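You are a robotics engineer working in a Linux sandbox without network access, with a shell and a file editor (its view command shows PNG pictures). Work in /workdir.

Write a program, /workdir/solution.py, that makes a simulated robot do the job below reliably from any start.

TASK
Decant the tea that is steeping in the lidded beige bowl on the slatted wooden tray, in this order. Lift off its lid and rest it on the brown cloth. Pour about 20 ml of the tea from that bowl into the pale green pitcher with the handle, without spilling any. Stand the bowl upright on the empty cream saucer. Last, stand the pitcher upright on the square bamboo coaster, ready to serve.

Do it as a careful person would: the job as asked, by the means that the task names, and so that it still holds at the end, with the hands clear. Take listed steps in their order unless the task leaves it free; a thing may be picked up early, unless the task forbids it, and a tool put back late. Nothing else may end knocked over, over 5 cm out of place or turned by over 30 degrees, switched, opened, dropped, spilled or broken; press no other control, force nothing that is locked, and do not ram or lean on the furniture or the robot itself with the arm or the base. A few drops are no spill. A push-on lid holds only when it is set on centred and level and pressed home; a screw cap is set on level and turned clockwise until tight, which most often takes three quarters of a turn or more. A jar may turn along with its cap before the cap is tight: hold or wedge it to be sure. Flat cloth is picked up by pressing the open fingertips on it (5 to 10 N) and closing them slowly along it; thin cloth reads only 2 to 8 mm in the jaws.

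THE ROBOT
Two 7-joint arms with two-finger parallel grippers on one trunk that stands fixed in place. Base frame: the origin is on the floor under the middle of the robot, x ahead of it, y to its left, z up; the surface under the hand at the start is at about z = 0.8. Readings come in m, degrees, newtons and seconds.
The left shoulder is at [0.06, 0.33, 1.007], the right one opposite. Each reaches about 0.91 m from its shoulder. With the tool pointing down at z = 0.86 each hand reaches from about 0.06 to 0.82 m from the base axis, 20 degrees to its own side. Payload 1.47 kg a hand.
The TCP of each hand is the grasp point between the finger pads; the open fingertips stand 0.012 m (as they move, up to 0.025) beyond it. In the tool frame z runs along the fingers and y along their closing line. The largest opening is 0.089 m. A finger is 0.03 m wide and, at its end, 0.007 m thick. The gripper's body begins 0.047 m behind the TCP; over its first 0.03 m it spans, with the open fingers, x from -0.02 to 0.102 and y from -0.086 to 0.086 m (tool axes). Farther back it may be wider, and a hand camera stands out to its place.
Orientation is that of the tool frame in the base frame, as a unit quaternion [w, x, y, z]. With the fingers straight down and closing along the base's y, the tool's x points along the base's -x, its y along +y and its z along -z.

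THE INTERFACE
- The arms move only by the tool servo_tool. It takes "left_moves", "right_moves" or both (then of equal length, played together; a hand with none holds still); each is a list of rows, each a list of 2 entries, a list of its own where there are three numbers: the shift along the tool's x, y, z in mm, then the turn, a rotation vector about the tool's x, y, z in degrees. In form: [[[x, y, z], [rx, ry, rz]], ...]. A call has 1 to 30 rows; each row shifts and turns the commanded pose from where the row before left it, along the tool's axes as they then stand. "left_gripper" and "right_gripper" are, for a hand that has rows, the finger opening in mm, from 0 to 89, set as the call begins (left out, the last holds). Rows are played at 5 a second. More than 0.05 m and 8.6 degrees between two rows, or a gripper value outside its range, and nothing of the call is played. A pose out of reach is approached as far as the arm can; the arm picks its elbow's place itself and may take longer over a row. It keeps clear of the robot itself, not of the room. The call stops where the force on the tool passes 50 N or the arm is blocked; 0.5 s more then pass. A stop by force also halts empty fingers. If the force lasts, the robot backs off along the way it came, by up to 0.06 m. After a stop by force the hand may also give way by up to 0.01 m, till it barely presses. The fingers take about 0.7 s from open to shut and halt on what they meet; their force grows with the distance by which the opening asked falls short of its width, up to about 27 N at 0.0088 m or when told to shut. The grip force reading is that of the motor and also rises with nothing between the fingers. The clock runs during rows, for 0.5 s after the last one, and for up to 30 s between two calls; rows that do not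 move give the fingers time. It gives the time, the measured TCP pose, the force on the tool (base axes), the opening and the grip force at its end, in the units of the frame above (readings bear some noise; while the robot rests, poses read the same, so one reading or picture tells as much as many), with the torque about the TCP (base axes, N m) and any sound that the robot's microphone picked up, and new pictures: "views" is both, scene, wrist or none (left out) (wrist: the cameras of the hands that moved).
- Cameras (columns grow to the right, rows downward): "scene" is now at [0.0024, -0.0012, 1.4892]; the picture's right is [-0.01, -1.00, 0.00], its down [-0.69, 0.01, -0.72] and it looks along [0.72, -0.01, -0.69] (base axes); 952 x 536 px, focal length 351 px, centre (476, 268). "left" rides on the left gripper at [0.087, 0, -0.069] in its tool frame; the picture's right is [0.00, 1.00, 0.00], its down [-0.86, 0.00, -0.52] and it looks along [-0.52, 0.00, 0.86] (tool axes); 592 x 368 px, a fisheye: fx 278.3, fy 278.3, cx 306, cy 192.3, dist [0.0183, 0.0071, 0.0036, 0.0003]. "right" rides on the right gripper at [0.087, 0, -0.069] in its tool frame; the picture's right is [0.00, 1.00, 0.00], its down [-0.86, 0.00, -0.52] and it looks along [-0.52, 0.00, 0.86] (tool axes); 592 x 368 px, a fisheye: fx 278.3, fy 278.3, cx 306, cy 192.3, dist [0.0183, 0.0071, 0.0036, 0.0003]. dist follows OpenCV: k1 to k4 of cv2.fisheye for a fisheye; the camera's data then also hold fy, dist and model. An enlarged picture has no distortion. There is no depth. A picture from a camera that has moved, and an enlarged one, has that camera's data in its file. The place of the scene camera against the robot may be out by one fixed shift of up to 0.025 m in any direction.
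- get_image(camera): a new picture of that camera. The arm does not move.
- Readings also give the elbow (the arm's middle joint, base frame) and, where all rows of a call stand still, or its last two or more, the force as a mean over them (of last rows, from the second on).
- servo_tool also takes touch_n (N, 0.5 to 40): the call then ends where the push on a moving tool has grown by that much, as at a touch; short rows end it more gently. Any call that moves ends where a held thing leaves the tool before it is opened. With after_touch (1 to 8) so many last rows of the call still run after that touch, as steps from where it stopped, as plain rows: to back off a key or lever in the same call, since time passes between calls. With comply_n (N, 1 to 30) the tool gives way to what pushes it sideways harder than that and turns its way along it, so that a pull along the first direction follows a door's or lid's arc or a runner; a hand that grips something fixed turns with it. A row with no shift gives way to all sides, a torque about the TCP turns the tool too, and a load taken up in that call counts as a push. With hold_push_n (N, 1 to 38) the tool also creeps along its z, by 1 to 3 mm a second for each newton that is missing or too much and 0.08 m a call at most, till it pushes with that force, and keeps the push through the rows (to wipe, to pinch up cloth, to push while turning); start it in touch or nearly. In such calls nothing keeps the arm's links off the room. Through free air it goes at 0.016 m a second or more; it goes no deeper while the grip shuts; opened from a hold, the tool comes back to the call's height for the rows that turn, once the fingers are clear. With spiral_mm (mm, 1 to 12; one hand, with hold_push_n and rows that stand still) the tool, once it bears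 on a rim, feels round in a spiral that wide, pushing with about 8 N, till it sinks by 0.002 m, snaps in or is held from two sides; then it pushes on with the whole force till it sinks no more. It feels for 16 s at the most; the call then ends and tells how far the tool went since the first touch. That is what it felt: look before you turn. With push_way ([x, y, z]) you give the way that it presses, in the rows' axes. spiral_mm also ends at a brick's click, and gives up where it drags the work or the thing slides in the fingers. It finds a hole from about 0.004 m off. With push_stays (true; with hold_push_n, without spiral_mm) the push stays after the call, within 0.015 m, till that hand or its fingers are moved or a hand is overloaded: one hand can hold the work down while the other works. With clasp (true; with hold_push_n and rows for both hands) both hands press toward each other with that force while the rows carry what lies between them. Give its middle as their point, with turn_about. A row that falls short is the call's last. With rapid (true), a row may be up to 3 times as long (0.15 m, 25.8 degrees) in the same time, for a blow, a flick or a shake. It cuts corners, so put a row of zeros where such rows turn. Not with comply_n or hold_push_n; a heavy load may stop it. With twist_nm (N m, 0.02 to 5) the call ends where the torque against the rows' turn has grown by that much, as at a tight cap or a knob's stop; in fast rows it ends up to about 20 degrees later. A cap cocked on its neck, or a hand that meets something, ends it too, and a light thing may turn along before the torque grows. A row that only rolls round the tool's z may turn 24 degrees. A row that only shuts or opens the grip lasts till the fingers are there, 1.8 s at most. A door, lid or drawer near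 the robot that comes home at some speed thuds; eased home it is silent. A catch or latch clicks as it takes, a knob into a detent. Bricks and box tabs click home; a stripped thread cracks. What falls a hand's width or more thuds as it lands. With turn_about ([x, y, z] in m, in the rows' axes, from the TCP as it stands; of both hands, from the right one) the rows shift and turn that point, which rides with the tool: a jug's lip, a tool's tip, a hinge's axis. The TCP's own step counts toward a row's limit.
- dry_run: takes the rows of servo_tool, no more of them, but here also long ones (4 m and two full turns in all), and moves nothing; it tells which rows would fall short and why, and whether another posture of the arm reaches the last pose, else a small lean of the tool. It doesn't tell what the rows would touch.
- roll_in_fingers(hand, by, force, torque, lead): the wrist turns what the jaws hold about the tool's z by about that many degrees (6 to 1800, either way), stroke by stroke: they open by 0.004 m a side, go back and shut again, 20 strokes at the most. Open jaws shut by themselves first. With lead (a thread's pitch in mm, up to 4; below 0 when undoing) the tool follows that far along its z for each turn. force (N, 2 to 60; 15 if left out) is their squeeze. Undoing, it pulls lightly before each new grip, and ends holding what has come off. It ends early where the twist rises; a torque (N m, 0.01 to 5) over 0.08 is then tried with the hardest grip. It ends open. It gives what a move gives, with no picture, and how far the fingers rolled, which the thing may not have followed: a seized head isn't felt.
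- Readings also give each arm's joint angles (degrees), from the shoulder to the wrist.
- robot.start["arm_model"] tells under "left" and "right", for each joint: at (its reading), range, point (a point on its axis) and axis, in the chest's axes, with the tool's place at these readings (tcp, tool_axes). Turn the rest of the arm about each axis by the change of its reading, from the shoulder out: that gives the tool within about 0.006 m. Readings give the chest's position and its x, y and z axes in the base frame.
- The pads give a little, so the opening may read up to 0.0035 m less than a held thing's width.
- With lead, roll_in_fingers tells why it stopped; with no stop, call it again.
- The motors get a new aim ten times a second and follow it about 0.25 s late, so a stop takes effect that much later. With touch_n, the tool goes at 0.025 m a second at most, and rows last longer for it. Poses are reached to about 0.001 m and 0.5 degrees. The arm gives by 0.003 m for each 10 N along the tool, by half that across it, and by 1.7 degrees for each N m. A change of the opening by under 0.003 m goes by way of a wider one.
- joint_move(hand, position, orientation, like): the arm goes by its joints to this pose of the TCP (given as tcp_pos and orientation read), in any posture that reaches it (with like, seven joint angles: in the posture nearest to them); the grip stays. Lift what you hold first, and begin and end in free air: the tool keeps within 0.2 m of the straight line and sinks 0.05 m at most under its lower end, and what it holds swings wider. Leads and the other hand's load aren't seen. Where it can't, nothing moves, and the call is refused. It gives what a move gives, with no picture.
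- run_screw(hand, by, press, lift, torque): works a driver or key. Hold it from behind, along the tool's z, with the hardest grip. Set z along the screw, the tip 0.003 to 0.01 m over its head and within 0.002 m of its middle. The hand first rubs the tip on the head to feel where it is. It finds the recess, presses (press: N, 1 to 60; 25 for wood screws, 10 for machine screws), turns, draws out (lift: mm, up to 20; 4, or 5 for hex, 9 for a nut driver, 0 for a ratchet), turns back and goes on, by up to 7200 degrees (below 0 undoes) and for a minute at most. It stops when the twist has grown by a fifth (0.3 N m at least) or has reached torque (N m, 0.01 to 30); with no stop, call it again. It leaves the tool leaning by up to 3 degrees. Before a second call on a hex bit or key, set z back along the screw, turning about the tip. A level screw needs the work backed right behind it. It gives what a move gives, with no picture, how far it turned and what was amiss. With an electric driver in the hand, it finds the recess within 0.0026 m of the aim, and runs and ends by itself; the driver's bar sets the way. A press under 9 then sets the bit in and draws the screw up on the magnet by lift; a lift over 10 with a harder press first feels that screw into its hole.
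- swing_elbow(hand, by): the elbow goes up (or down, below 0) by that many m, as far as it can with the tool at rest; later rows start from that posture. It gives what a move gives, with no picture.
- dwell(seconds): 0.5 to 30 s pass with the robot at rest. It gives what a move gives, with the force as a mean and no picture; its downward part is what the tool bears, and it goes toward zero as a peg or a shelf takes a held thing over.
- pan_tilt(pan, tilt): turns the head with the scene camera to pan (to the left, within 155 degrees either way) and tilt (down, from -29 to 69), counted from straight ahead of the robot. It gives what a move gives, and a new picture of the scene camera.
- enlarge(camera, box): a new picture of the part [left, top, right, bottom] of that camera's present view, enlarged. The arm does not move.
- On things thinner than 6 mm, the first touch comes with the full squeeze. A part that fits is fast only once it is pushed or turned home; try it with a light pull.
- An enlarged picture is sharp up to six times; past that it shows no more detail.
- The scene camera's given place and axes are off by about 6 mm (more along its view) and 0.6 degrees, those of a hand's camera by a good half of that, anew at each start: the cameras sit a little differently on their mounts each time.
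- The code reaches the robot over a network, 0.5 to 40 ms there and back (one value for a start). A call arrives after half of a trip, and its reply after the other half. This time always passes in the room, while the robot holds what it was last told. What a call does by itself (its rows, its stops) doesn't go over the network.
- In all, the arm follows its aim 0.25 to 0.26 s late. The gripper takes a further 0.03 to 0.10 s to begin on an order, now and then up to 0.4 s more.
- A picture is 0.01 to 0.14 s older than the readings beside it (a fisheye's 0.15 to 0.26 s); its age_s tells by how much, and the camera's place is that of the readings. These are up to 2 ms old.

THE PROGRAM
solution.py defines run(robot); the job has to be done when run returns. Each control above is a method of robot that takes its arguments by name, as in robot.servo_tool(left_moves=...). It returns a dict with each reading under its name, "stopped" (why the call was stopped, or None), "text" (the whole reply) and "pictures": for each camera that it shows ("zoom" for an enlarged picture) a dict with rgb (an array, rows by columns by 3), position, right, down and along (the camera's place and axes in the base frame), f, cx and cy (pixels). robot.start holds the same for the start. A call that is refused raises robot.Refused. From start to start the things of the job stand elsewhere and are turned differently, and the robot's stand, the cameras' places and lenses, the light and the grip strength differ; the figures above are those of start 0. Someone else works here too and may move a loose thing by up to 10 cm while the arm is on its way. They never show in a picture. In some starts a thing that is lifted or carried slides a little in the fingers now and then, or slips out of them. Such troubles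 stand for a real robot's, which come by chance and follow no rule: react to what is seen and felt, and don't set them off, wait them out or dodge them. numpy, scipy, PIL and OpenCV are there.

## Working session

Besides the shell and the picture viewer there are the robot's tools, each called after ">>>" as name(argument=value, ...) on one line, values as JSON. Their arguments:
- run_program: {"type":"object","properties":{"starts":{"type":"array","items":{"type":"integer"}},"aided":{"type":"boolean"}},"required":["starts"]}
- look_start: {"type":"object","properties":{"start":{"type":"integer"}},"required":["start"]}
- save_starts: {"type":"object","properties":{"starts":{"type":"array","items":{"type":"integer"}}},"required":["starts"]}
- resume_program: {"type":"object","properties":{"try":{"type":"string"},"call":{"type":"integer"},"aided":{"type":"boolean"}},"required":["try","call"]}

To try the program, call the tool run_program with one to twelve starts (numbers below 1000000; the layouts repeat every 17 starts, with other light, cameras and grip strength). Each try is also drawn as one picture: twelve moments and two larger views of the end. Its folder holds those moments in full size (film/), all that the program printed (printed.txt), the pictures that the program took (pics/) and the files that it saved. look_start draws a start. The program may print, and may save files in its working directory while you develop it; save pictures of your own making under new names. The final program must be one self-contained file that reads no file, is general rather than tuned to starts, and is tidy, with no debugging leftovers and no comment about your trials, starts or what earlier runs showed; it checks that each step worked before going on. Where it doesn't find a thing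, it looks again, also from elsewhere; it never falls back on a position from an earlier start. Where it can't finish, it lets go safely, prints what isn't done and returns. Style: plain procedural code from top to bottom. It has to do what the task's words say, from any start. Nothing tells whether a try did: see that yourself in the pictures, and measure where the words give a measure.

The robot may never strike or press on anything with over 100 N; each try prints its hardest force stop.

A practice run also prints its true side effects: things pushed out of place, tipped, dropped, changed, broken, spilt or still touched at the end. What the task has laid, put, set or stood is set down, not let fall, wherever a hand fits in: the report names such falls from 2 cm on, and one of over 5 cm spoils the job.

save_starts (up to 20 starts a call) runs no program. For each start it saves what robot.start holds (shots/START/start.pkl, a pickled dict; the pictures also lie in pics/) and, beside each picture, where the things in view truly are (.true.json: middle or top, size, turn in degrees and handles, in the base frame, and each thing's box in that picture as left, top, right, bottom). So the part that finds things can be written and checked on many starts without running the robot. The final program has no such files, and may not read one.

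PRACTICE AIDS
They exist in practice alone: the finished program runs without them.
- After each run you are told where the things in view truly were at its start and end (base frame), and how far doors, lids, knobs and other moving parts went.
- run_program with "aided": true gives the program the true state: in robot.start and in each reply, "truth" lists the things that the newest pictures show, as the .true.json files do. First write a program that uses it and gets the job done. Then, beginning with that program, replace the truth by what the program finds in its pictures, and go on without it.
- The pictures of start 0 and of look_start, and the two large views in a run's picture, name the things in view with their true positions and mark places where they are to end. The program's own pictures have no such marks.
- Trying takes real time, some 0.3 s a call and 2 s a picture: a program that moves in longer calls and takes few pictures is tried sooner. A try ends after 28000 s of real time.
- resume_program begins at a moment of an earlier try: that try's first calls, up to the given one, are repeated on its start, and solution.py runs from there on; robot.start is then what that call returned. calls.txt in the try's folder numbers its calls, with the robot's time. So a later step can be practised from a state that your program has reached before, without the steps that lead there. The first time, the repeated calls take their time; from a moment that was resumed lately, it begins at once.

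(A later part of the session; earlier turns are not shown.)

>>> run_program(starts=[310,311,312,313,314,315,316,317,318,319])

```text
start 310: the program ran to its end; ended at 203 s after 109 calls; force stops 0; side effects: none; picture: runs/076_start310/film.png
truly, at the start (base frame, m): gaiwan lid middle [0.674, -0.227, 0.909], turned -90.0 degrees; tea cloth middle [0.563, 0.232, 0.803]; gaiwan bowl middle [0.674, -0.227, 0.878], turned -90.0 degrees; tea pitcher middle [0.291, 0.133, 0.837], turned -107.0 degrees; gaiwan saucer middle [0.756, -0.203, 0.857], turned -90.0 degrees; bamboo coaster middle [0.426, -0.178, 0.804], turned 30.0 degrees; tea cup middle [0.61, -0.055, 0.866], turned -90.0 degrees; green leaf middle [0.681, -0.023, 0.851], turned -90.0 degrees; green leaf middle [0.711, -0.014, 0.851], turned -90.0 degrees; yellow paper sheet middle [0.585, -0.57, 0.8]; burgundy satin cord middle [0.592, -0.578, 0.802]; first tassel lock tip middle [0.535, -0.211, 0.841], turned to 1.1 degrees (shut -80.0, open 80.0); tea cup middle [0.635, -0.162, 0.866], turned -90.0 degrees; tea drawer middle [0.418, 0.25, 0.694], slid to 0.0 (shut 0.0, open 0.32); second tassel lock tip middle [0.537, -0.219, 0.843], turned to 0.1 degrees (shut -80.0, open 80.0)
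truly, at the end (base frame, m): gaiwan lid middle [0.563, 0.234, 0.816], turned -52.0 degrees; tea cloth middle [0.563, 0.232, 0.803]; gaiwan bowl middle [0.758, -0.206, 0.882], turned -103.0 degrees; tea pitcher middle [0.43, -0.19, 0.841], turned -66.0 degrees; gaiwan saucer middle [0.757, -0.203, 0.857], turned -90.0 degrees; bamboo coaster middle [0.426, -0.178, 0.804], turned 30.0 degrees; fifth tassel lock middle [0.568, -0.241, 0.857], turned to -0.4 degrees (shut -80.0, open 80.0); fourth tassel lock middle [0.568, -0.237, 0.858], turned to -0.4 degrees (shut -80.0, open 80.0); third tassel lock middle [0.568, -0.232, 0.858], turned to -0.4 degrees (shut -80.0, open 80.0); second tassel lock middle [0.569, -0.228, 0.858], turned to -0.4 degrees (shut -80.0, open 80.0); tassel middle [0.595, -0.239, 0.858], turned to 0.2 degrees (shut -70.0, open 70.0); first tassel lock middle [0.569, -0.223, 0.857], turned to -0.4 degrees (shut -80.0, open 80.0); fifth tassel lock tip middle [0.538, -0.241, 0.841], turned to -0.0 degrees (shut -80.0, open 80.0); fourth tassel lock tip middle [0.538, -0.234, 0.842], turned to -0.0 degrees (shut -80.0, open 80.0); tea scale tare button middle [0.502, 0.465, 0.819], slid to -0.0 (shut 0.0, open 0.002); third tassel lock tip middle [0.536, -0.226, 0.842], turned to 0.2 degrees (shut -80.0, open 80.0)
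truly, parts that move: first tassel lock tip turns from -80 (shut) to 80 (open) degrees: 1.1 at the start, 1.1 to 1.3 on the way, 1.3 at the end; tea drawer slides from 0 (shut) to 320 (open) mm: 0 at the start, 0 to 0 on the way, 0 at the end; second tassel lock tip turns from -80 (shut) to 80 (open) degrees: 0.1 at the start, 0.1 to 0.2 on the way, 0.2 at the end; tea scale tare button slides from 0 (shut) to 2 (open) mm: -0 at the start, -0 to -0 on the way, -0 at the end; fifth tassel lock turns from -80 (shut) to 80 (open) degrees: -0.1 at the start, -0.4 to -0.1 on the way, -0.4 at the end; fourth tassel lock turns from -80 (shut) to 80 (open) degrees: -0.1 at the start, -0.4 to -0.1 on the way, -0.4 at the end; third tassel lock turns from -80 (shut) to 80 (open) degrees: -0.1 at the start, -0.4 to -0.1 on the way, -0.4 at the end; second tassel lock turns from -80 (shut) to 80 (open) degrees: -0.1 at the start, -0.4 to -0.1 on the way, -0.4 at the end
Poured 20 ml.
The tea is decanted and ready to serve.

start 311: the program ran to its end; ended at 191 s after 105 calls; force stops 0; side effects: none; picture: runs/076_start311/film.png
truly, at the start (base frame, m): gaiwan lid middle [0.674, -0.177, 0.909], turned -90.0 degrees; tea cloth middle [0.563, 0.282, 0.803]; gaiwan bowl middle [0.674, -0.177, 0.878], turned -90.0 degrees; tea pitcher middle [0.458, -0.267, 0.837], turned 177.0 degrees; gaiwan saucer middle [0.756, -0.153, 0.857], turned -90.0 degrees; bamboo coaster middle [0.273, -0.329, 0.804], turned -156.0 degrees; fifth tassel lock tip middle [0.538, -0.191, 0.84], turned to 0.0 degrees (shut -80.0, open 80.0); fourth tassel lock tip middle [0.538, -0.184, 0.842], turned to 0.0 degrees (shut -80.0, open 80.0); third tassel lock tip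 middle [0.536, -0.176, 0.842], turned to 0.1 degrees (shut -80.0, open 80.0); fifth tassel lock middle [0.568, -0.191, 0.857], turned to -0.1 degrees (shut -80.0, open 80.0); fourth tassel lock middle [0.568, -0.187, 0.858], turned to -0.1 degrees (shut -80.0, open 80.0); second tassel lock tip middle [0.537, -0.169, 0.843], turned to 0.1 degrees (shut -80.0, open 80.0); third tassel lock middle [0.568, -0.182, 0.858], turned to -0.1 degrees (shut -80.0, open 80.0); first tassel lock tip middle [0.535, -0.161, 0.841], turned to 1.1 degrees (shut -80.0, open 80.0); tassel middle [0.595, -0.189, 0.858], turned to 0.0 degrees (shut -70.0, open 70.0); first charm coin middle [0.613, -0.195, 0.852], turned to -0.0 degrees (shut -25.0, open 25.0)
truly, at the end (base frame, m): gaiwan lid middle [0.562, 0.285, 0.816], turned -52.0 degrees; tea cloth middle [0.563, 0.282, 0.803]; gaiwan bowl middle [0.755, -0.153, 0.882], turned -96.0 degrees; tea pitcher middle [0.271, -0.315, 0.841], turned 96.0 degrees; gaiwan saucer middle [0.755, -0.153, 0.857], turned -89.0 degrees; bamboo coaster middle [0.273, -0.329, 0.804], turned -156.0 degrees; fifth tassel lock middle [0.568, -0.191, 0.857], turned to -0.3 degrees (shut -80.0, open 80.0); fourth tassel lock middle [0.568, -0.187, 0.858], turned to -0.4 degrees (shut -80.0, open 80.0); third tassel lock middle [0.568, -0.182, 0.858], turned to -0.4 degrees (shut -80.0, open 80.0); tea scale tare button middle [0.502, 0.515, 0.819], slid to -0.0 (shut 0.0, open 0.002); second tassel lock middle [0.569, -0.178, 0.858], turned to -0.3 degrees (shut -80.0, open 80.0); tassel middle [0.595, -0.189, 0.858], turned to 0.2 degrees (shut -70.0, open 70.0); first tassel lock middle [0.569, -0.173, 0.857], turned to -0.3 degrees (shut -80.0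, open 80.0); fifth tassel lock tip middle [0.538, -0.191, 0.841], turned to -0.0 degrees (shut -80.0, open 80.0); fourth tassel lock tip middle [0.538, -0.184, 0.842], turned to -0.0 degrees (shut -80.0, open 80.0); tea spoon middle [0.56, 0.43, 0.807], turned -4.0 degrees
truly, parts that move: fifth tassel lock tip turns from -80 (shut) to 80 (open) degrees: 0 at the start, 0 to 0 on the way, -0 at the end; fourth tassel lock tip turns from -80 (shut) to 80 (open) degrees: 0 at the start, 0 to 0 on the way, -0 at the end; third tassel lock tip turns from -80 (shut) to 80 (open) degrees: 0.1 at the start, 0.1 to 0.2 on the way, 0.2 at the end; fifth tassel lock turns from -80 (shut) to 80 (open) degrees: -0.1 at the start, -0.3 to -0.1 on the way, -0.3 at the end; fourth tassel lock turns from -80 (shut) to 80 (open) degrees: -0.1 at the start, -0.4 to -0.1 on the way, -0.4 at the end; second tassel lock tip turns from -80 (shut) to 80 (open) degrees: 0.1 at the start, 0.1 to 0.2 on the way, 0.2 at the end; third tassel lock turns from -80 (shut) to 80 (open) degrees: -0.1 at the start, -0.4 to -0.1 on the way, -0.4 at the end; first tassel lock tip turns from -80 (shut) to 80 (open) degrees: 1.1 at the start, 1.1 to 1.3 on the way, 1.3 at the end
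Poured 19 ml.
The tea is decanted and ready to serve.

start 312: the program ran to its end; ended at 210 s after 117 calls; force stops 0; side effects: none; picture: runs/076_start312/film.png
truly, at the start (base frame, m): gaiwan lid middle [0.674, -0.077, 0.909], turned -90.0 degrees; tea cloth middle [0.563, 0.382, 0.803]; gaiwan bowl middle [0.674, -0.077, 0.878], turned -90.0 degrees; tea pitcher middle [0.267, -0.052, 0.837], turned -176.0 degrees; gaiwan saucer middle [0.78, -0.053, 0.857], turned -6.0 degrees; bamboo coaster middle [0.272, -0.198, 0.804], turned -58.0 degrees; fifth tassel lock tip middle [0.538, -0.091, 0.84], turned to 0.0 degrees (shut -80.0, open 80.0); fourth tassel lock tip middle [0.539, -0.084, 0.842], turned to 0.0 degrees (shut -80.0, open 80.0); third tassel lock tip middle [0.536, -0.076, 0.842], turned to 0.1 degrees (shut -80.0, open 80.0); second tassel lock tip middle [0.537, -0.069, 0.843], turned to 0.1 degrees (shut -80.0, open 80.0); fifth tassel lock middle [0.568, -0.091, 0.857], turned to -0.1 degrees (shut -80.0, open 80.0); fourth tassel lock middle [0.568, -0.087, 0.858], turned to -0.1 degrees (shut -80.0, open 80.0); third tassel lock middle [0.568, -0.082, 0.858], turned to -0.1 degrees (shut -80.0, open 80.0); first tassel lock tip middle [0.535, -0.061, 0.841], turned to 1.1 degrees (shut -80.0, open 80.0); first tassel lock middle [0.569, -0.073, 0.857], turned to -0.1 degrees (shut -80.0, open 80.0); tassel middle [0.595, -0.089, 0.858], turned to 0.0 degrees (shut -70.0, open 70.0)
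truly, at the end (base frame, m): gaiwan lid middle [0.564, 0.379, 0.816], turned -85.0 degrees; tea cloth middle [0.563, 0.382, 0.803]; gaiwan bowl middle [0.78, -0.053, 0.882], turned -95.0 degrees; tea pitcher middle [0.263, -0.187, 0.841], turned 129.0 degrees; gaiwan saucer middle [0.78, -0.053, 0.857], turned -6.0 degrees; bamboo coaster middle [0.272, -0.198, 0.804], turned -58.0 degrees; yellow paper sheet middle [0.585, -0.42, 0.8]; burgundy satin cord middle [0.592, -0.428, 0.802]
truly, parts that move: fifth tassel lock tip turns from -80 (shut) to 80 (open) degrees: 0 at the start, 0 to 0 on the way, -0 at the end; fourth tassel lock tip turns from -80 (shut) to 80 (open) degrees: 0 at the start, 0 to 0 on the way, -0 at the end; third tassel lock tip turns from -80 (shut) to 80 (open) degrees: 0.1 at the start, 0.1 to 0.2 on the way, 0.2 at the end; second tassel lock tip turns from -80 (shut) to 80 (open) degrees: 0.1 at the start, 0.1 to 0.2 on the way, 0.2 at the end; fifth tassel lock turns from -80 (shut) to 80 (open) degrees: -0.1 at the start, -0.4 to -0.1 on the way, -0.4 at the end; fourth tassel lock turns from -80 (shut) to 80 (open) degrees: -0.1 at the start, -0.4 to -0.1 on the way, -0.4 at the end; third tassel lock turns from -80 (shut) to 80 (open) degrees: -0.1 at the start, -0.4 to -0.1 on the way, -0.4 at the end; first tassel lock tip turns from -80 (shut) to 80 (open) degrees: 1.1 at the start, 1.1 to 1.3 on the way, 1.3 at the end
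Poured 20 ml.
The tea is decanted and ready to serve.

start 313: the program ran to its end; ended at 195 s after 104 calls; force stops 0; side effects: none; picture: runs/076_start313/film.png
truly, at the start (base frame, m): gaiwan lid middle [0.674, -0.177, 0.909], turned -90.0 degrees; tea cloth middle [0.563, 0.282, 0.803]; gaiwan bowl middle [0.674, -0.177, 0.878], turned -90.0 degrees; tea pitcher middle [0.298, 0.06, 0.837], turned -86.0 degrees; gaiwan saucer middle [0.756, -0.153, 0.857], turned -90.0 degrees; bamboo coaster middle [0.341, -0.099, 0.804], turned -152.0 degrees; third tassel lock tip middle [0.536, -0.176, 0.842], turned to 0.1 degrees (shut -80.0, open 80.0); second tassel lock tip middle [0.537, -0.169, 0.843], turned to 0.1 degrees (shut -80.0, open 80.0); first tassel lock tip middle [0.535, -0.161, 0.841], turned to 1.1 degrees (shut -80.0, open 80.0); fourth tassel lock tip middle [0.538, -0.184, 0.842], turned to 0.0 degrees (shut -80.0, open 80.0); fifth tassel lock tip middle [0.538, -0.191, 0.84], turned to 0.0 degrees (shut -80.0, open 80.0); third tassel lock middle [0.568, -0.182, 0.858], turned to -0.1 degrees (shut -80.0, open 80.0); fourth tassel lock middle [0.568, -0.187, 0.858], turned to -0.1 degrees (shut -80.0, open 80.0); second tassel lock middle [0.569, -0.178, 0.858], turned to -0.1 degrees (shut -80.0, open 80.0); fifth tassel lock middle [0.568, -0.191, 0.857], turned to -0.1 degrees (shut -80.0, open 80.0); first tassel lock middle [0.569, -0.173, 0.857], turned to -0.1 degrees (shut -80.0, open 80.0)
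truly, at the end (base frame, m): gaiwan lid middle [0.562, 0.285, 0.816], turned -53.0 degrees; tea cloth middle [0.563, 0.282, 0.803]; gaiwan bowl middle [0.757, -0.154, 0.882], turned -98.0 degrees; tea pitcher middle [0.349, -0.108, 0.841], turned -54.0 degrees; gaiwan saucer middle [0.756, -0.153, 0.857], turned -90.0 degrees; bamboo coaster middle [0.341, -0.099, 0.804], turned -152.0 degrees; fifth tassel lock middle [0.568, -0.191, 0.857], turned to -0.4 degrees (shut -80.0, open 80.0); fourth tassel lock middle [0.568, -0.187, 0.858], turned to -0.4 degrees (shut -80.0, open 80.0); third tassel lock middle [0.568, -0.182, 0.858], turned to -0.4 degrees (shut -80.0, open 80.0); tea scale tare button middle [0.502, 0.515, 0.819], slid to -0.0 (shut 0.0, open 0.002); second tassel lock middle [0.569, -0.178, 0.858], turned to -0.4 degrees (shut -80.0, open 80.0); tassel middle [0.595, -0.189, 0.858], turned to 0.2 degrees (shut -70.0, open 70.0); first tassel lock middle [0.569, -0.173, 0.857], turned to -0.4 degrees (shut -80.0, open 80.0); fifth tassel lock tip middle [0.538, -0.191, 0.841], turned to -0.0 degrees (shut -80.0, open 80.0); fourth tassel lock tip middle [0.538, -0.184, 0.842], turned to -0.0 degrees (shut -80.0, open 80.0); tea spoon middle [0.56, 0.43, 0.807], turned -4.0 degrees
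truly, parts that move: third tassel lock tip turns from -80 (shut) to 80 (open) degrees: 0.1 at the start, 0.1 to 0.2 on the way, 0.2 at the end; second tassel lock tip turns from -80 (shut) to 80 (open) degrees: 0.1 at the start, 0.1 to 0.2 on the way, 0.2 at the end; first tassel lock tip turns from -80 (shut) to 80 (open) degrees: 1.1 at the start, 1.1 to 1.3 on the way, 1.3 at the end; fourth tassel lock tip turns from -80 (shut) to 80 (open) degrees: 0 at the start, 0 to 0 on the way, -0 at the end; fifth tassel lock tip turns from -80 (shut) to 80 (open) degrees: 0 at the start, 0 to 0 on the way, -0 at the end; third tassel lock turns from -80 (shut) to 80 (open) degrees: -0.1 at the start, -0.4 to -0.1 on the way, -0.4 at the end; fourth tassel lock turns from -80 (shut) to 80 (open) degrees: -0.1 at the start, -0.4 to -0.1 on the way, -0.4 at the end; second tassel lock turns from -80 (shut) to 80 (open) degrees: -0.1 at the start, -0.4 to -0.1 on the way, -0.4 at the end
Poured 20 ml.
The tea is decanted and ready to serve.

start 314: the program ran to its end; ended at 192 s after 104 calls; force stops 0; side effects: none; picture: runs/076_start314/film.png
truly, at the start (base frame, m): gaiwan lid middle [0.724, -0.227, 0.909], turned -90.0 degrees; tea cloth middle [0.613, 0.232, 0.803]; gaiwan bowl middle [0.724, -0.227, 0.878], turned -90.0 degrees; tea pitcher middle [0.34, -0.031, 0.837], turned 138.0 degrees; gaiwan saucer middle [0.806, -0.203, 0.857], turned -90.0 degrees; bamboo coaster middle [0.438, -0.292, 0.804], turned 92.0 degrees; third tassel lock tip middle [0.586, -0.226, 0.842], turned to 0.1 degrees (shut -80.0, open 80.0); first tassel lock tip middle [0.585, -0.211, 0.841], turned to 1.1 degrees (shut -80.0, open 80.0); second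 tassel lock tip middle [0.587, -0.219, 0.843], turned to 0.1 degrees (shut -80.0, open 80.0); fourth tassel lock tip middle [0.588, -0.234, 0.842], turned to 0.0 degrees (shut -80.0, open 80.0); fifth tassel lock tip middle [0.588, -0.241, 0.84], turned to 0.0 degrees (shut -80.0, open 80.0); tea cup middle [0.66, -0.055, 0.866], turned -90.0 degrees; first tassel lock middle [0.619, -0.223, 0.857], turned to -0.1 degrees (shut -80.0, open 80.0); fifth tassel lock middle [0.618, -0.241, 0.857], turned to -0.1 degrees (shut -80.0, open 80.0); tassel middle [0.645, -0.239, 0.858], turned to 0.0 degrees (shut -70.0, open 70.0)
truly, at the end (base frame, m): gaiwan lid middle [0.613, 0.234, 0.816], turned -53.0 degrees; tea cloth middle [0.613, 0.232, 0.803]; gaiwan bowl middle [0.807, -0.201, 0.882], turned -103.0 degrees; tea pitcher middle [0.439, -0.276, 0.841], turned 80.0 degrees; gaiwan saucer middle [0.806, -0.203, 0.857], turned -90.0 degrees; bamboo coaster middle [0.438, -0.292, 0.804], turned 92.0 degrees; fifth tassel lock middle [0.618, -0.241, 0.857], turned to -0.2 degrees (shut -80.0, open 80.0); fourth tassel lock middle [0.618, -0.237, 0.858], turned to -0.3 degrees (shut -80.0, open 80.0); third tassel lock middle [0.618, -0.232, 0.858], turned to -0.3 degrees (shut -80.0, open 80.0); tea scale tare button middle [0.552, 0.465, 0.819], slid to -0.0 (shut 0.0, open 0.002); second tassel lock middle [0.619, -0.228, 0.858], turned to -0.2 degrees (shut -80.0, open 80.0); fifth tassel lock tip middle [0.588, -0.241, 0.841], turned to -0.0 degrees (shut -80.0, open 80.0); fourth tassel lock tip middle [0.588, -0.234, 0.842], turned to -0.0 degrees (shut -80.0, open 80.0); first tassel lock middle [0.619, -0.223, 0.857], turned to -0.2 degrees (shut -80.0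, open 80.0); third tassel lock tip middle [0.586, -0.226, 0.842], turned to 0.2 degrees (shut -80.0, open 80.0); tassel middle [0.645, -0.239, 0.858], turned to 0.1 degrees (shut -70.0, open 70.0)
truly, parts that move: third tassel lock tip turns from -80 (shut) to 80 (open) degrees: 0.1 at the start, 0.1 to 0.2 on the way, 0.2 at the end; first tassel lock tip turns from -80 (shut) to 80 (open) degrees: 1.1 at the start, 1.1 to 1.3 on the way, 1.3 at the end; second tassel lock tip turns from -80 (shut) to 80 (open) degrees: 0.1 at the start, 0.1 to 0.2 on the way, 0.2 at the end; fourth tassel lock tip turns from -80 (shut) to 80 (open) degrees: 0 at the start, 0 to 0 on the way, -0 at the end; fifth tassel lock tip turns from -80 (shut) to 80 (open) degrees: 0 at the start, 0 to 0 on the way, -0 at the end; first tassel lock turns from -80 (shut) to 80 (open) degrees: -0.1 at the start, -0.2 to -0.1 on the way, -0.2 at the end; fifth tassel lock turns from -80 (shut) to 80 (open) degrees: -0.1 at the start, -0.2 to -0.1 on the way, -0.2 at the end; tassel turns from -70 (shut) to 70 (open) degrees: 0 at the start, 0 to 0.1 on the way, 0.1 at the end
Poured 21 ml.
The tea is decanted and ready to serve.

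start 315: the program ran to its end; ended at 198 s after 107 calls; force stops 0; side effects: none; picture: runs/076_start315/film.png
truly, at the start (base frame, m): gaiwan lid middle [0.724, -0.226, 0.909], turned -90.0 degrees; tea cloth middle [0.613, 0.232, 0.803]; gaiwan bowl middle [0.724, -0.226, 0.878], turned -90.0 degrees; tea pitcher middle [0.424, -0.274, 0.837], turned 88.0 degrees; gaiwan saucer middle [0.806, -0.202, 0.857], turned -90.0 degrees; bamboo coaster middle [0.421, -0.574, 0.804], turned -130.0 degrees; tea cup middle [0.66, -0.055, 0.866], turned -90.0 degrees; first tassel lock tip middle [0.585, -0.211, 0.841], turned to 1.1 degrees (shut -80.0, open 80.0); second tassel lock tip middle [0.587, -0.219, 0.843], turned to 0.1 degrees (shut -80.0, open 80.0); third tassel lock tip middle [0.586, -0.226, 0.842], turned to 0.1 degrees (shut -80.0, open 80.0); fourth tassel lock tip middle [0.589, -0.233, 0.842], turned to 0.0 degrees (shut -80.0, open 80.0); first tassel lock middle [0.619, -0.223, 0.857], turned to -0.1 degrees (shut -80.0, open 80.0); green leaf middle [0.731, -0.023, 0.851], turned -90.0 degrees; second tassel lock middle [0.619, -0.227, 0.858], turned to -0.1 degrees (shut -80.0, open 80.0); tea cup middle [0.685, -0.161, 0.866], turned -90.0 degrees; third tassel lock middle [0.618, -0.232, 0.858], turned to -0.1 degrees (shut -80.0, open 80.0)
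truly, at the end (base frame, m): gaiwan lid middle [0.616, 0.235, 0.816], turned -54.0 degrees; tea cloth middle [0.613, 0.232, 0.803]; gaiwan bowl middle [0.808, -0.202, 0.882], turned -105.0 degrees; tea pitcher middle [0.428, -0.559, 0.841], turned 67.0 degrees; gaiwan saucer middle [0.807, -0.203, 0.857], turned -91.0 degrees; bamboo coaster middle [0.421, -0.574, 0.804], turned -131.0 degrees; fifth tassel lock middle [0.618, -0.241, 0.857], turned to -0.5 degrees (shut -80.0, open 80.0); fourth tassel lock middle [0.618, -0.237, 0.858], turned to -0.6 degrees (shut -80.0, open 80.0); tea scale tare button middle [0.552, 0.465, 0.819], slid to -0.0 (shut 0.0, open 0.002); third tassel lock middle [0.618, -0.232, 0.858], turned to -0.5 degrees (shut -80.0, open 80.0); second tassel lock middle [0.619, -0.227, 0.858], turned to -0.5 degrees (shut -80.0, open 80.0); fifth tassel lock tip middle [0.588, -0.241, 0.841], turned to -0.0 degrees (shut -80.0, open 80.0); fourth tassel lock tip middle [0.588, -0.233, 0.842], turned to -0.0 degrees (shut -80.0, open 80.0); first tassel lock middle [0.619, -0.223, 0.857], turned to -0.5 degrees (shut -80.0, open 80.0); third tassel lock tip middle [0.586, -0.226, 0.842], turned to 0.2 degrees (shut -80.0, open 80.0); tassel middle [0.645, -0.239, 0.858], turned to 0.3 degrees (shut -70.0, open 70.0)
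truly, parts that move: first tassel lock tip turns from -80 (shut) to 80 (open) degrees: 1.1 at the start, 1.1 to 1.3 on the way, 1.3 at the end; second tassel lock tip turns from -80 (shut) to 80 (open) degrees: 0.1 at the start, 0.1 to 0.2 on the way, 0.2 at the end; third tassel lock tip turns from -80 (shut) to 80 (open) degrees: 0.1 at the start, 0.1 to 0.2 on the way, 0.2 at the end; fourth tassel lock tip turns from -80 (shut) to 80 (open) degrees: 0 at the start, 0 to 0 on the way, -0 at the end; first tassel lock turns from -80 (shut) to 80 (open) degrees: -0.1 at the start, -0.5 to -0.1 on the way, -0.5 at the end; second tassel lock turns from -80 (shut) to 80 (open) degrees: -0.1 at the start, -0.5 to -0.1 on the way, -0.5 at the end; third tassel lock turns from -80 (shut) to 80 (open) degrees: -0.1 at the start, -0.5 to -0.1 on the way, -0.5 at the end; tea scale tare button slides from 0 (shut) to 2 (open) mm: -0 at the start, -0 to -0 on the way, -0 at the end
Poured 19 ml.
The tea is decanted and ready to serve.

start 316: the program ran to its end; ended at 199 s after 107 calls; force stops 0; side effects: none; picture: runs/076_start316/film.png
truly, at the start (base frame, m): gaiwan lid middle [0.674, -0.226, 0.909], turned -90.0 degrees; tea cloth middle [0.563, 0.232, 0.803]; gaiwan bowl middle [0.674, -0.226, 0.878], turned -90.0 degrees; tea pitcher middle [0.392, 0.028, 0.837], turned -98.0 degrees; gaiwan saucer middle [0.756, -0.202, 0.857], turned -90.0 degrees; bamboo coaster middle [0.472, -0.278, 0.804], turned 43.0 degrees; third tassel lock middle [0.568, -0.232, 0.858], turned to -0.1 degrees (shut -80.0, open 80.0); second tassel lock middle [0.569, -0.227, 0.858], turned to -0.1 degrees (shut -80.0, open 80.0); fourth tassel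 lock middle [0.568, -0.237, 0.858], turned to -0.1 degrees (shut -80.0, open 80.0); first tassel lock middle [0.569, -0.223, 0.857], turned to -0.1 degrees (shut -80.0, open 80.0); fifth tassel lock middle [0.568, -0.241, 0.857], turned to -0.1 degrees (shut -80.0, open 80.0); third tassel lock tip middle [0.536, -0.226, 0.842], turned to 0.1 degrees (shut -80.0, open 80.0); second tassel lock tip middle [0.537, -0.219, 0.843], turned to 0.1 degrees (shut -80.0, open 80.0); first tassel lock tip middle [0.535, -0.211, 0.841], turned to 1.1 degrees (shut -80.0, open 80.0); fourth tassel lock tip middle [0.539, -0.233, 0.842], turned to 0.0 degrees (shut -80.0, open 80.0); fifth tassel lock tip middle [0.538, -0.241, 0.84], turned to 0.0 degrees (shut -80.0, open 80.0)
truly, at the end (base frame, m): gaiwan lid middle [0.561, 0.233, 0.816], turned -52.0 degrees; tea cloth middle [0.563, 0.232, 0.803]; gaiwan bowl middle [0.758, -0.205, 0.882], turned -101.0 degrees; tea pitcher middle [0.476, -0.291, 0.841], turned -86.0 degrees; gaiwan saucer middle [0.757, -0.203, 0.857], turned -91.0 degrees; bamboo coaster middle [0.472, -0.278, 0.804], turned 43.0 degrees; fifth tassel lock middle [0.568, -0.241, 0.857], turned to -0.5 degrees (shut -80.0, open 80.0); fourth tassel lock middle [0.568, -0.237, 0.858], turned to -0.5 degrees (shut -80.0, open 80.0); third tassel lock middle [0.568, -0.232, 0.858], turned to -0.5 degrees (shut -80.0, open 80.0); second tassel lock middle [0.569, -0.227, 0.858], turned to -0.5 degrees (shut -80.0, open 80.0); tassel middle [0.595, -0.239, 0.858], turned to 0.3 degrees (shut -70.0, open 70.0); first tassel lock middle [0.569, -0.223, 0.857], turned to -0.5 degrees (shut -80.0, open 80.0); fifth tassel lock tip middle [0.538, -0.241, 0.841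], turned to -0.0 degrees (shut -80.0, open 80.0); fourth tassel lock tip middle [0.538, -0.233, 0.842], turned to -0.0 degrees (shut -80.0, open 80.0); tea scale tare button middle [0.502, 0.465, 0.819], slid to -0.0 (shut 0.0, open 0.002); third tassel lock tip middle [0.536, -0.226, 0.842], turned to 0.2 degrees (shut -80.0, open 80.0)
truly, parts that move: third tassel lock turns from -80 (shut) to 80 (open) degrees: -0.1 at the start, -0.5 to -0.1 on the way, -0.5 at the end; second tassel lock turns from -80 (shut) to 80 (open) degrees: -0.1 at the start, -0.5 to -0.1 on the way, -0.5 at the end; fourth tassel lock turns from -80 (shut) to 80 (open) degrees: -0.1 at the start, -0.5 to -0.1 on the way, -0.5 at the end; first tassel lock turns from -80 (shut) to 80 (open) degrees: -0.1 at the start, -0.5 to -0.1 on the way, -0.5 at the end; fifth tassel lock turns from -80 (shut) to 80 (open) degrees: -0.1 at the start, -0.5 to -0.1 on the way, -0.5 at the end; third tassel lock tip turns from -80 (shut) to 80 (open) degrees: 0.1 at the start, 0.1 to 0.2 on the way, 0.2 at the end; second tassel lock tip turns from -80 (shut) to 80 (open) degrees: 0.1 at the start, 0.1 to 0.2 on the way, 0.2 at the end; first tassel lock tip turns from -80 (shut) to 80 (open) degrees: 1.1 at the start, 1.1 to 1.3 on the way, 1.3 at the end
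Poured 22 ml.
The tea is decanted and ready to serve.

start 317: the program ran to its end; ended at 189 s after 103 calls; force stops 0; side effects: none; picture: runs/076_start317/film.png
truly, at the start (base frame, m): gaiwan lid middle [0.674, -0.176, 0.909], turned -90.0 degrees; tea cloth middle [0.563, 0.282, 0.803]; gaiwan bowl middle [0.674, -0.176, 0.878], turned -90.0 degrees; tea pitcher middle [0.444, -0.098, 0.837], turned 175.0 degrees; gaiwan saucer middle [0.756, -0.152, 0.857], turned -90.0 degrees; bamboo coaster middle [0.326, -0.238, 0.804], turned 73.0 degrees; tea cup middle [0.61, -0.005, 0.866], turned -90.0 degrees; third tassel lock tip middle [0.536, -0.176, 0.842], turned to 0.1 degrees (shut -80.0, open 80.0); fourth tassel lock tip middle [0.539, -0.183, 0.842], turned to 0.0 degrees (shut -80.0, open 80.0); fifth tassel lock tip middle [0.538, -0.191, 0.84], turned to 0.0 degrees (shut -80.0, open 80.0); second tassel lock tip middle [0.537, -0.169, 0.843], turned to 0.1 degrees (shut -80.0, open 80.0); first tassel lock tip middle [0.535, -0.161, 0.841], turned to 1.1 degrees (shut -80.0, open 80.0); fifth tassel lock middle [0.568, -0.191, 0.857], turned to -0.1 degrees (shut -80.0, open 80.0); third tassel lock middle [0.568, -0.182, 0.858], turned to -0.1 degrees (shut -80.0, open 80.0); first tassel lock middle [0.569, -0.173, 0.857], turned to -0.1 degrees (shut -80.0, open 80.0); tassel middle [0.595, -0.189, 0.858], turned to 0.0 degrees (shut -70.0, open 70.0)
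truly, at the end (base frame, m): gaiwan lid middle [0.563, 0.284, 0.816], turned -53.0 degrees; tea cloth middle [0.563, 0.282, 0.803]; gaiwan bowl middle [0.756, -0.151, 0.882], turned -97.0 degrees; tea pitcher middle [0.321, -0.225, 0.841], turned 115.0 degrees; gaiwan saucer middle [0.755, -0.152, 0.857], turned -90.0 degrees; bamboo coaster middle [0.326, -0.238, 0.804], turned 73.0 degrees; fifth tassel lock middle [0.568, -0.191, 0.857], turned to -0.3 degrees (shut -80.0, open 80.0); fourth tassel lock middle [0.568, -0.187, 0.858], turned to -0.3 degrees (shut -80.0, open 80.0); third tassel lock middle [0.568, -0.182, 0.858], turned to -0.3 degrees (shut -80.0, open 80.0); tea scale tare button middle [0.502, 0.515, 0.819], slid to -0.0 (shut 0.0, open 0.002); second tassel lock middle [0.569, -0.177, 0.858], turned to -0.3 degrees (shut -80.0, open 80.0); tassel middle [0.595, -0.189, 0.858], turned to 0.1 degrees (shut -70.0, open 70.0); first tassel lock middle [0.569, -0.173, 0.857], turned to -0.3 degrees (shut -80.0, open 80.0); fifth tassel lock tip middle [0.538, -0.191, 0.841], turned to -0.0 degrees (shut -80.0, open 80.0); fourth tassel lock tip middle [0.538, -0.183, 0.842], turned to -0.0 degrees (shut -80.0, open 80.0); tea spoon middle [0.56, 0.43, 0.807], turned -4.0 degrees
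truly, parts that move: third tassel lock tip turns from -80 (shut) to 80 (open) degrees: 0.1 at the start, 0.1 to 0.2 on the way, 0.2 at the end; fourth tassel lock tip turns from -80 (shut) to 80 (open) degrees: 0 at the start, 0 to 0 on the way, -0 at the end; fifth tassel lock tip turns from -80 (shut) to 80 (open) degrees: 0 at the start, 0 to 0 on the way, -0 at the end; second tassel lock tip turns from -80 (shut) to 80 (open) degrees: 0.1 at the start, 0.1 to 0.2 on the way, 0.2 at the end; first tassel lock tip turns from -80 (shut) to 80 (open) degrees: 1.1 at the start, 1.1 to 1.3 on the way, 1.3 at the end; fifth tassel lock turns from -80 (shut) to 80 (open) degrees: -0.1 at the start, -0.3 to -0.1 on the way, -0.3 at the end; third tassel lock turns from -80 (shut) to 80 (open) degrees: -0.1 at the start, -0.3 to -0.1 on the way, -0.3 at the end; first tassel lock turns from -80 (shut) to 80 (open) degrees: -0.1 at the start, -0.3 to -0.1 on the way, -0.3 at the end
Poured 21 ml.
The tea is decanted and ready to serve.

start 318: the program ran to its end; ended at 208 s after 108 calls; force stops 0; side effects: none; picture: runs/076_start318/film.png
truly, at the start (base frame, m): gaiwan lid middle [0.674, -0.227, 0.909], turned -90.0 degrees; tea cloth middle [0.563, 0.232, 0.803]; gaiwan bowl middle [0.674, -0.227, 0.878], turned -90.0 degrees; tea pitcher middle [0.315, 0.162, 0.837], turned -42.0 degrees; gaiwan saucer middle [0.756, -0.203, 0.857], turned -90.0 degrees; bamboo coaster middle [0.441, -0.324, 0.804], turned 161.0 degrees; first tassel lock tip middle [0.535, -0.211, 0.841], turned to 1.1 degrees (shut -80.0, open 80.0); second tassel lock tip middle [0.537, -0.219, 0.843], turned to 0.1 degrees (shut -80.0, open 80.0); third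 tassel lock tip middle [0.536, -0.226, 0.842], turned to 0.1 degrees (shut -80.0, open 80.0); fourth tassel lock tip middle [0.538, -0.234, 0.842], turned to 0.0 degrees (shut -80.0, open 80.0); fifth tassel lock tip middle [0.538, -0.241, 0.84], turned to 0.0 degrees (shut -80.0, open 80.0); third tassel lock middle [0.568, -0.232, 0.858], turned to -0.1 degrees (shut -80.0, open 80.0); second tassel lock middle [0.569, -0.228, 0.858], turned to -0.1 degrees (shut -80.0, open 80.0); fourth tassel lock middle [0.568, -0.237, 0.858], turned to -0.1 degrees (shut -80.0, open 80.0); first tassel lock middle [0.569, -0.223, 0.857], turned to -0.1 degrees (shut -80.0, open 80.0); fifth tassel lock middle [0.568, -0.241, 0.857], turned to -0.1 degrees (shut -80.0, open 80.0)
truly, at the end (base frame, m): gaiwan lid middle [0.564, 0.232, 0.816], turned -52.0 degrees; tea cloth middle [0.563, 0.232, 0.803]; gaiwan bowl middle [0.756, -0.202, 0.882], turned -101.0 degrees; tea pitcher middle [0.444, -0.337, 0.841], turned -83.0 degrees; gaiwan saucer middle [0.756, -0.203, 0.857], turned -90.0 degrees; bamboo coaster middle [0.441, -0.324, 0.804], turned 161.0 degrees; fifth tassel lock middle [0.568, -0.241, 0.857], turned to -0.3 degrees (shut -80.0, open 80.0); fourth tassel lock middle [0.568, -0.237, 0.858], turned to -0.3 degrees (shut -80.0, open 80.0); third tassel lock middle [0.568, -0.232, 0.858], turned to -0.3 degrees (shut -80.0, open 80.0); second tassel lock middle [0.569, -0.228, 0.858], turned to -0.3 degrees (shut -80.0, open 80.0); tassel middle [0.595, -0.239, 0.858], turned to 0.1 degrees (shut -70.0, open 70.0); first tassel lock middle [0.569, -0.223, 0.857], turned to -0.3 degrees (shut -80.0, open 80.0); fifth tassel lock tip middle [0.538, -0.241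, 0.841], turned to -0.0 degrees (shut -80.0, open 80.0); fourth tassel lock tip middle [0.538, -0.234, 0.842], turned to -0.0 degrees (shut -80.0, open 80.0); tea scale tare button middle [0.502, 0.465, 0.819], slid to -0.0 (shut 0.0, open 0.002); third tassel lock tip middle [0.536, -0.226, 0.842], turned to 0.2 degrees (shut -80.0, open 80.0)
truly, parts that move: first tassel lock tip turns from -80 (shut) to 80 (open) degrees: 1.1 at the start, 1.1 to 1.3 on the way, 1.3 at the end; second tassel lock tip turns from -80 (shut) to 80 (open) degrees: 0.1 at the start, 0.1 to 0.2 on the way, 0.2 at the end; third tassel lock tip turns from -80 (shut) to 80 (open) degrees: 0.1 at the start, 0.1 to 0.2 on the way, 0.2 at the end; fourth tassel lock tip turns from -80 (shut) to 80 (open) degrees: 0 at the start, 0 to 0 on the way, -0 at the end; fifth tassel lock tip turns from -80 (shut) to 80 (open) degrees: 0 at the start, 0 to 0 on the way, -0 at the end; third tassel lock turns from -80 (shut) to 80 (open) degrees: -0.1 at the start, -0.3 to -0.1 on the way, -0.3 at the end; second tassel lock turns from -80 (shut) to 80 (open) degrees: -0.1 at the start, -0.3 to -0.1 on the way, -0.3 at the end; fourth tassel lock turns from -80 (shut) to 80 (open) degrees: -0.1 at the start, -0.3 to -0.1 on the way, -0.3 at the end
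Poured 20 ml.
The tea is decanted and ready to serve.

start 319: the program ran to its end; ended at 219 s after 118 calls; force stops 0; side effects: none; picture: runs/076_start319/film.png
truly, at the start (base frame, m): gaiwan lid middle [0.674, -0.127, 0.909], turned -90.0 degrees; tea cloth middle [0.563, 0.332, 0.803]; gaiwan bowl middle [0.674, -0.127, 0.878], turned -90.0 degrees; tea pitcher middle [0.332, -0.075, 0.837], turned 67.0 degrees; gaiwan saucer middle [0.756, -0.103, 0.857], turned -90.0 degrees; bamboo coaster middle [0.295, -0.279, 0.804], turned 92.0 degrees; fifth tassel lock tip middle [0.538, -0.141, 0.84], turned to 0.0 degrees (shut -80.0, open 80.0); fifth tassel lock middle [0.568, -0.141, 0.857], turned to -0.1 degrees (shut -80.0, open 80.0); fourth tassel lock tip middle [0.539, -0.134, 0.842], turned to 0.0 degrees (shut -80.0, open 80.0); fourth tassel lock middle [0.568, -0.137, 0.858], turned to -0.1 degrees (shut -80.0, open 80.0); third tassel lock tip middle [0.536, -0.126, 0.842], turned to 0.1 degrees (shut -80.0, open 80.0); third tassel lock middle [0.568, -0.132, 0.858], turned to -0.1 degrees (shut -80.0, open 80.0); second tassel lock tip middle [0.537, -0.119, 0.843], turned to 0.1 degrees (shut -80.0, open 80.0); first tassel lock middle [0.569, -0.123, 0.857], turned to -0.1 degrees (shut -80.0, open 80.0); first tassel lock tip middle [0.535, -0.111, 0.841], turned to 1.1 degrees (shut -80.0, open 80.0); tassel middle [0.595, -0.139, 0.858], turned to 0.0 degrees (shut -70.0, open 70.0)
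truly, at the end (base frame, m): gaiwan lid middle [0.565, 0.331, 0.816], turned -88.0 degrees; tea cloth middle [0.563, 0.332, 0.803]; gaiwan bowl middle [0.759, -0.104, 0.882], turned -96.0 degrees; tea pitcher middle [0.294, -0.263, 0.841], turned 98.0 degrees; gaiwan saucer middle [0.757, -0.103, 0.857], turned -91.0 degrees; bamboo coaster middle [0.295, -0.279, 0.804], turned 92.0 degrees; filigree pendant middle [0.542, -0.476, 0.801], turned -52.0 degrees; tea spoon middle [0.56, 0.48, 0.807], turned -4.0 degrees; tea scale tare button middle [0.502, 0.565, 0.819], slid to -0.0 (shut 0.0, open 0.002); yellow paper sheet middle [0.585, -0.47, 0.8]; fifth tassel lock middle [0.568, -0.141, 0.857], turned to -0.5 degrees (shut -80.0, open 80.0); fourth tassel lock middle [0.568, -0.137, 0.858], turned to -0.6 degrees (shut -80.0, open 80.0); burgundy satin cord middle [0.592, -0.478, 0.802]; third tassel lock middle [0.568, -0.132, 0.858], turned to -0.6 degrees (shut -80.0, open 80.0)
truly, parts that move: fifth tassel lock tip turns from -80 (shut) to 80 (open) degrees: 0 at the start, 0 to 0 on the way, -0 at the end; fifth tassel lock turns from -80 (shut) to 80 (open) degrees: -0.1 at the start, -0.5 to -0.1 on the way, -0.5 at the end; fourth tassel lock tip turns from -80 (shut) to 80 (open) degrees: 0 at the start, 0 to 0 on the way, -0 at the end; fourth tassel lock turns from -80 (shut) to 80 (open) degrees: -0.1 at the start, -0.6 to -0.1 on the way, -0.6 at the end; third tassel lock tip turns from -80 (shut) to 80 (open) degrees: 0.1 at the start, 0.1 to 0.3 on the way, 0.3 at the end; third tassel lock turns from -80 (shut) to 80 (open) degrees: -0.1 at the start, -0.6 to -0.1 on the way, -0.6 at the end; second tassel lock tip turns from -80 (shut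) to 80 (open) degrees: 0.1 at the start, 0.1 to 0.2 on the way, 0.2 at the end; first tassel lock turns from -80 (shut) to 80 (open) degrees: -0.1 at the start, -0.5 to -0.1 on the way, -0.5 at the end
Poured 21 ml.
The tea is decanted and ready to serve.
```

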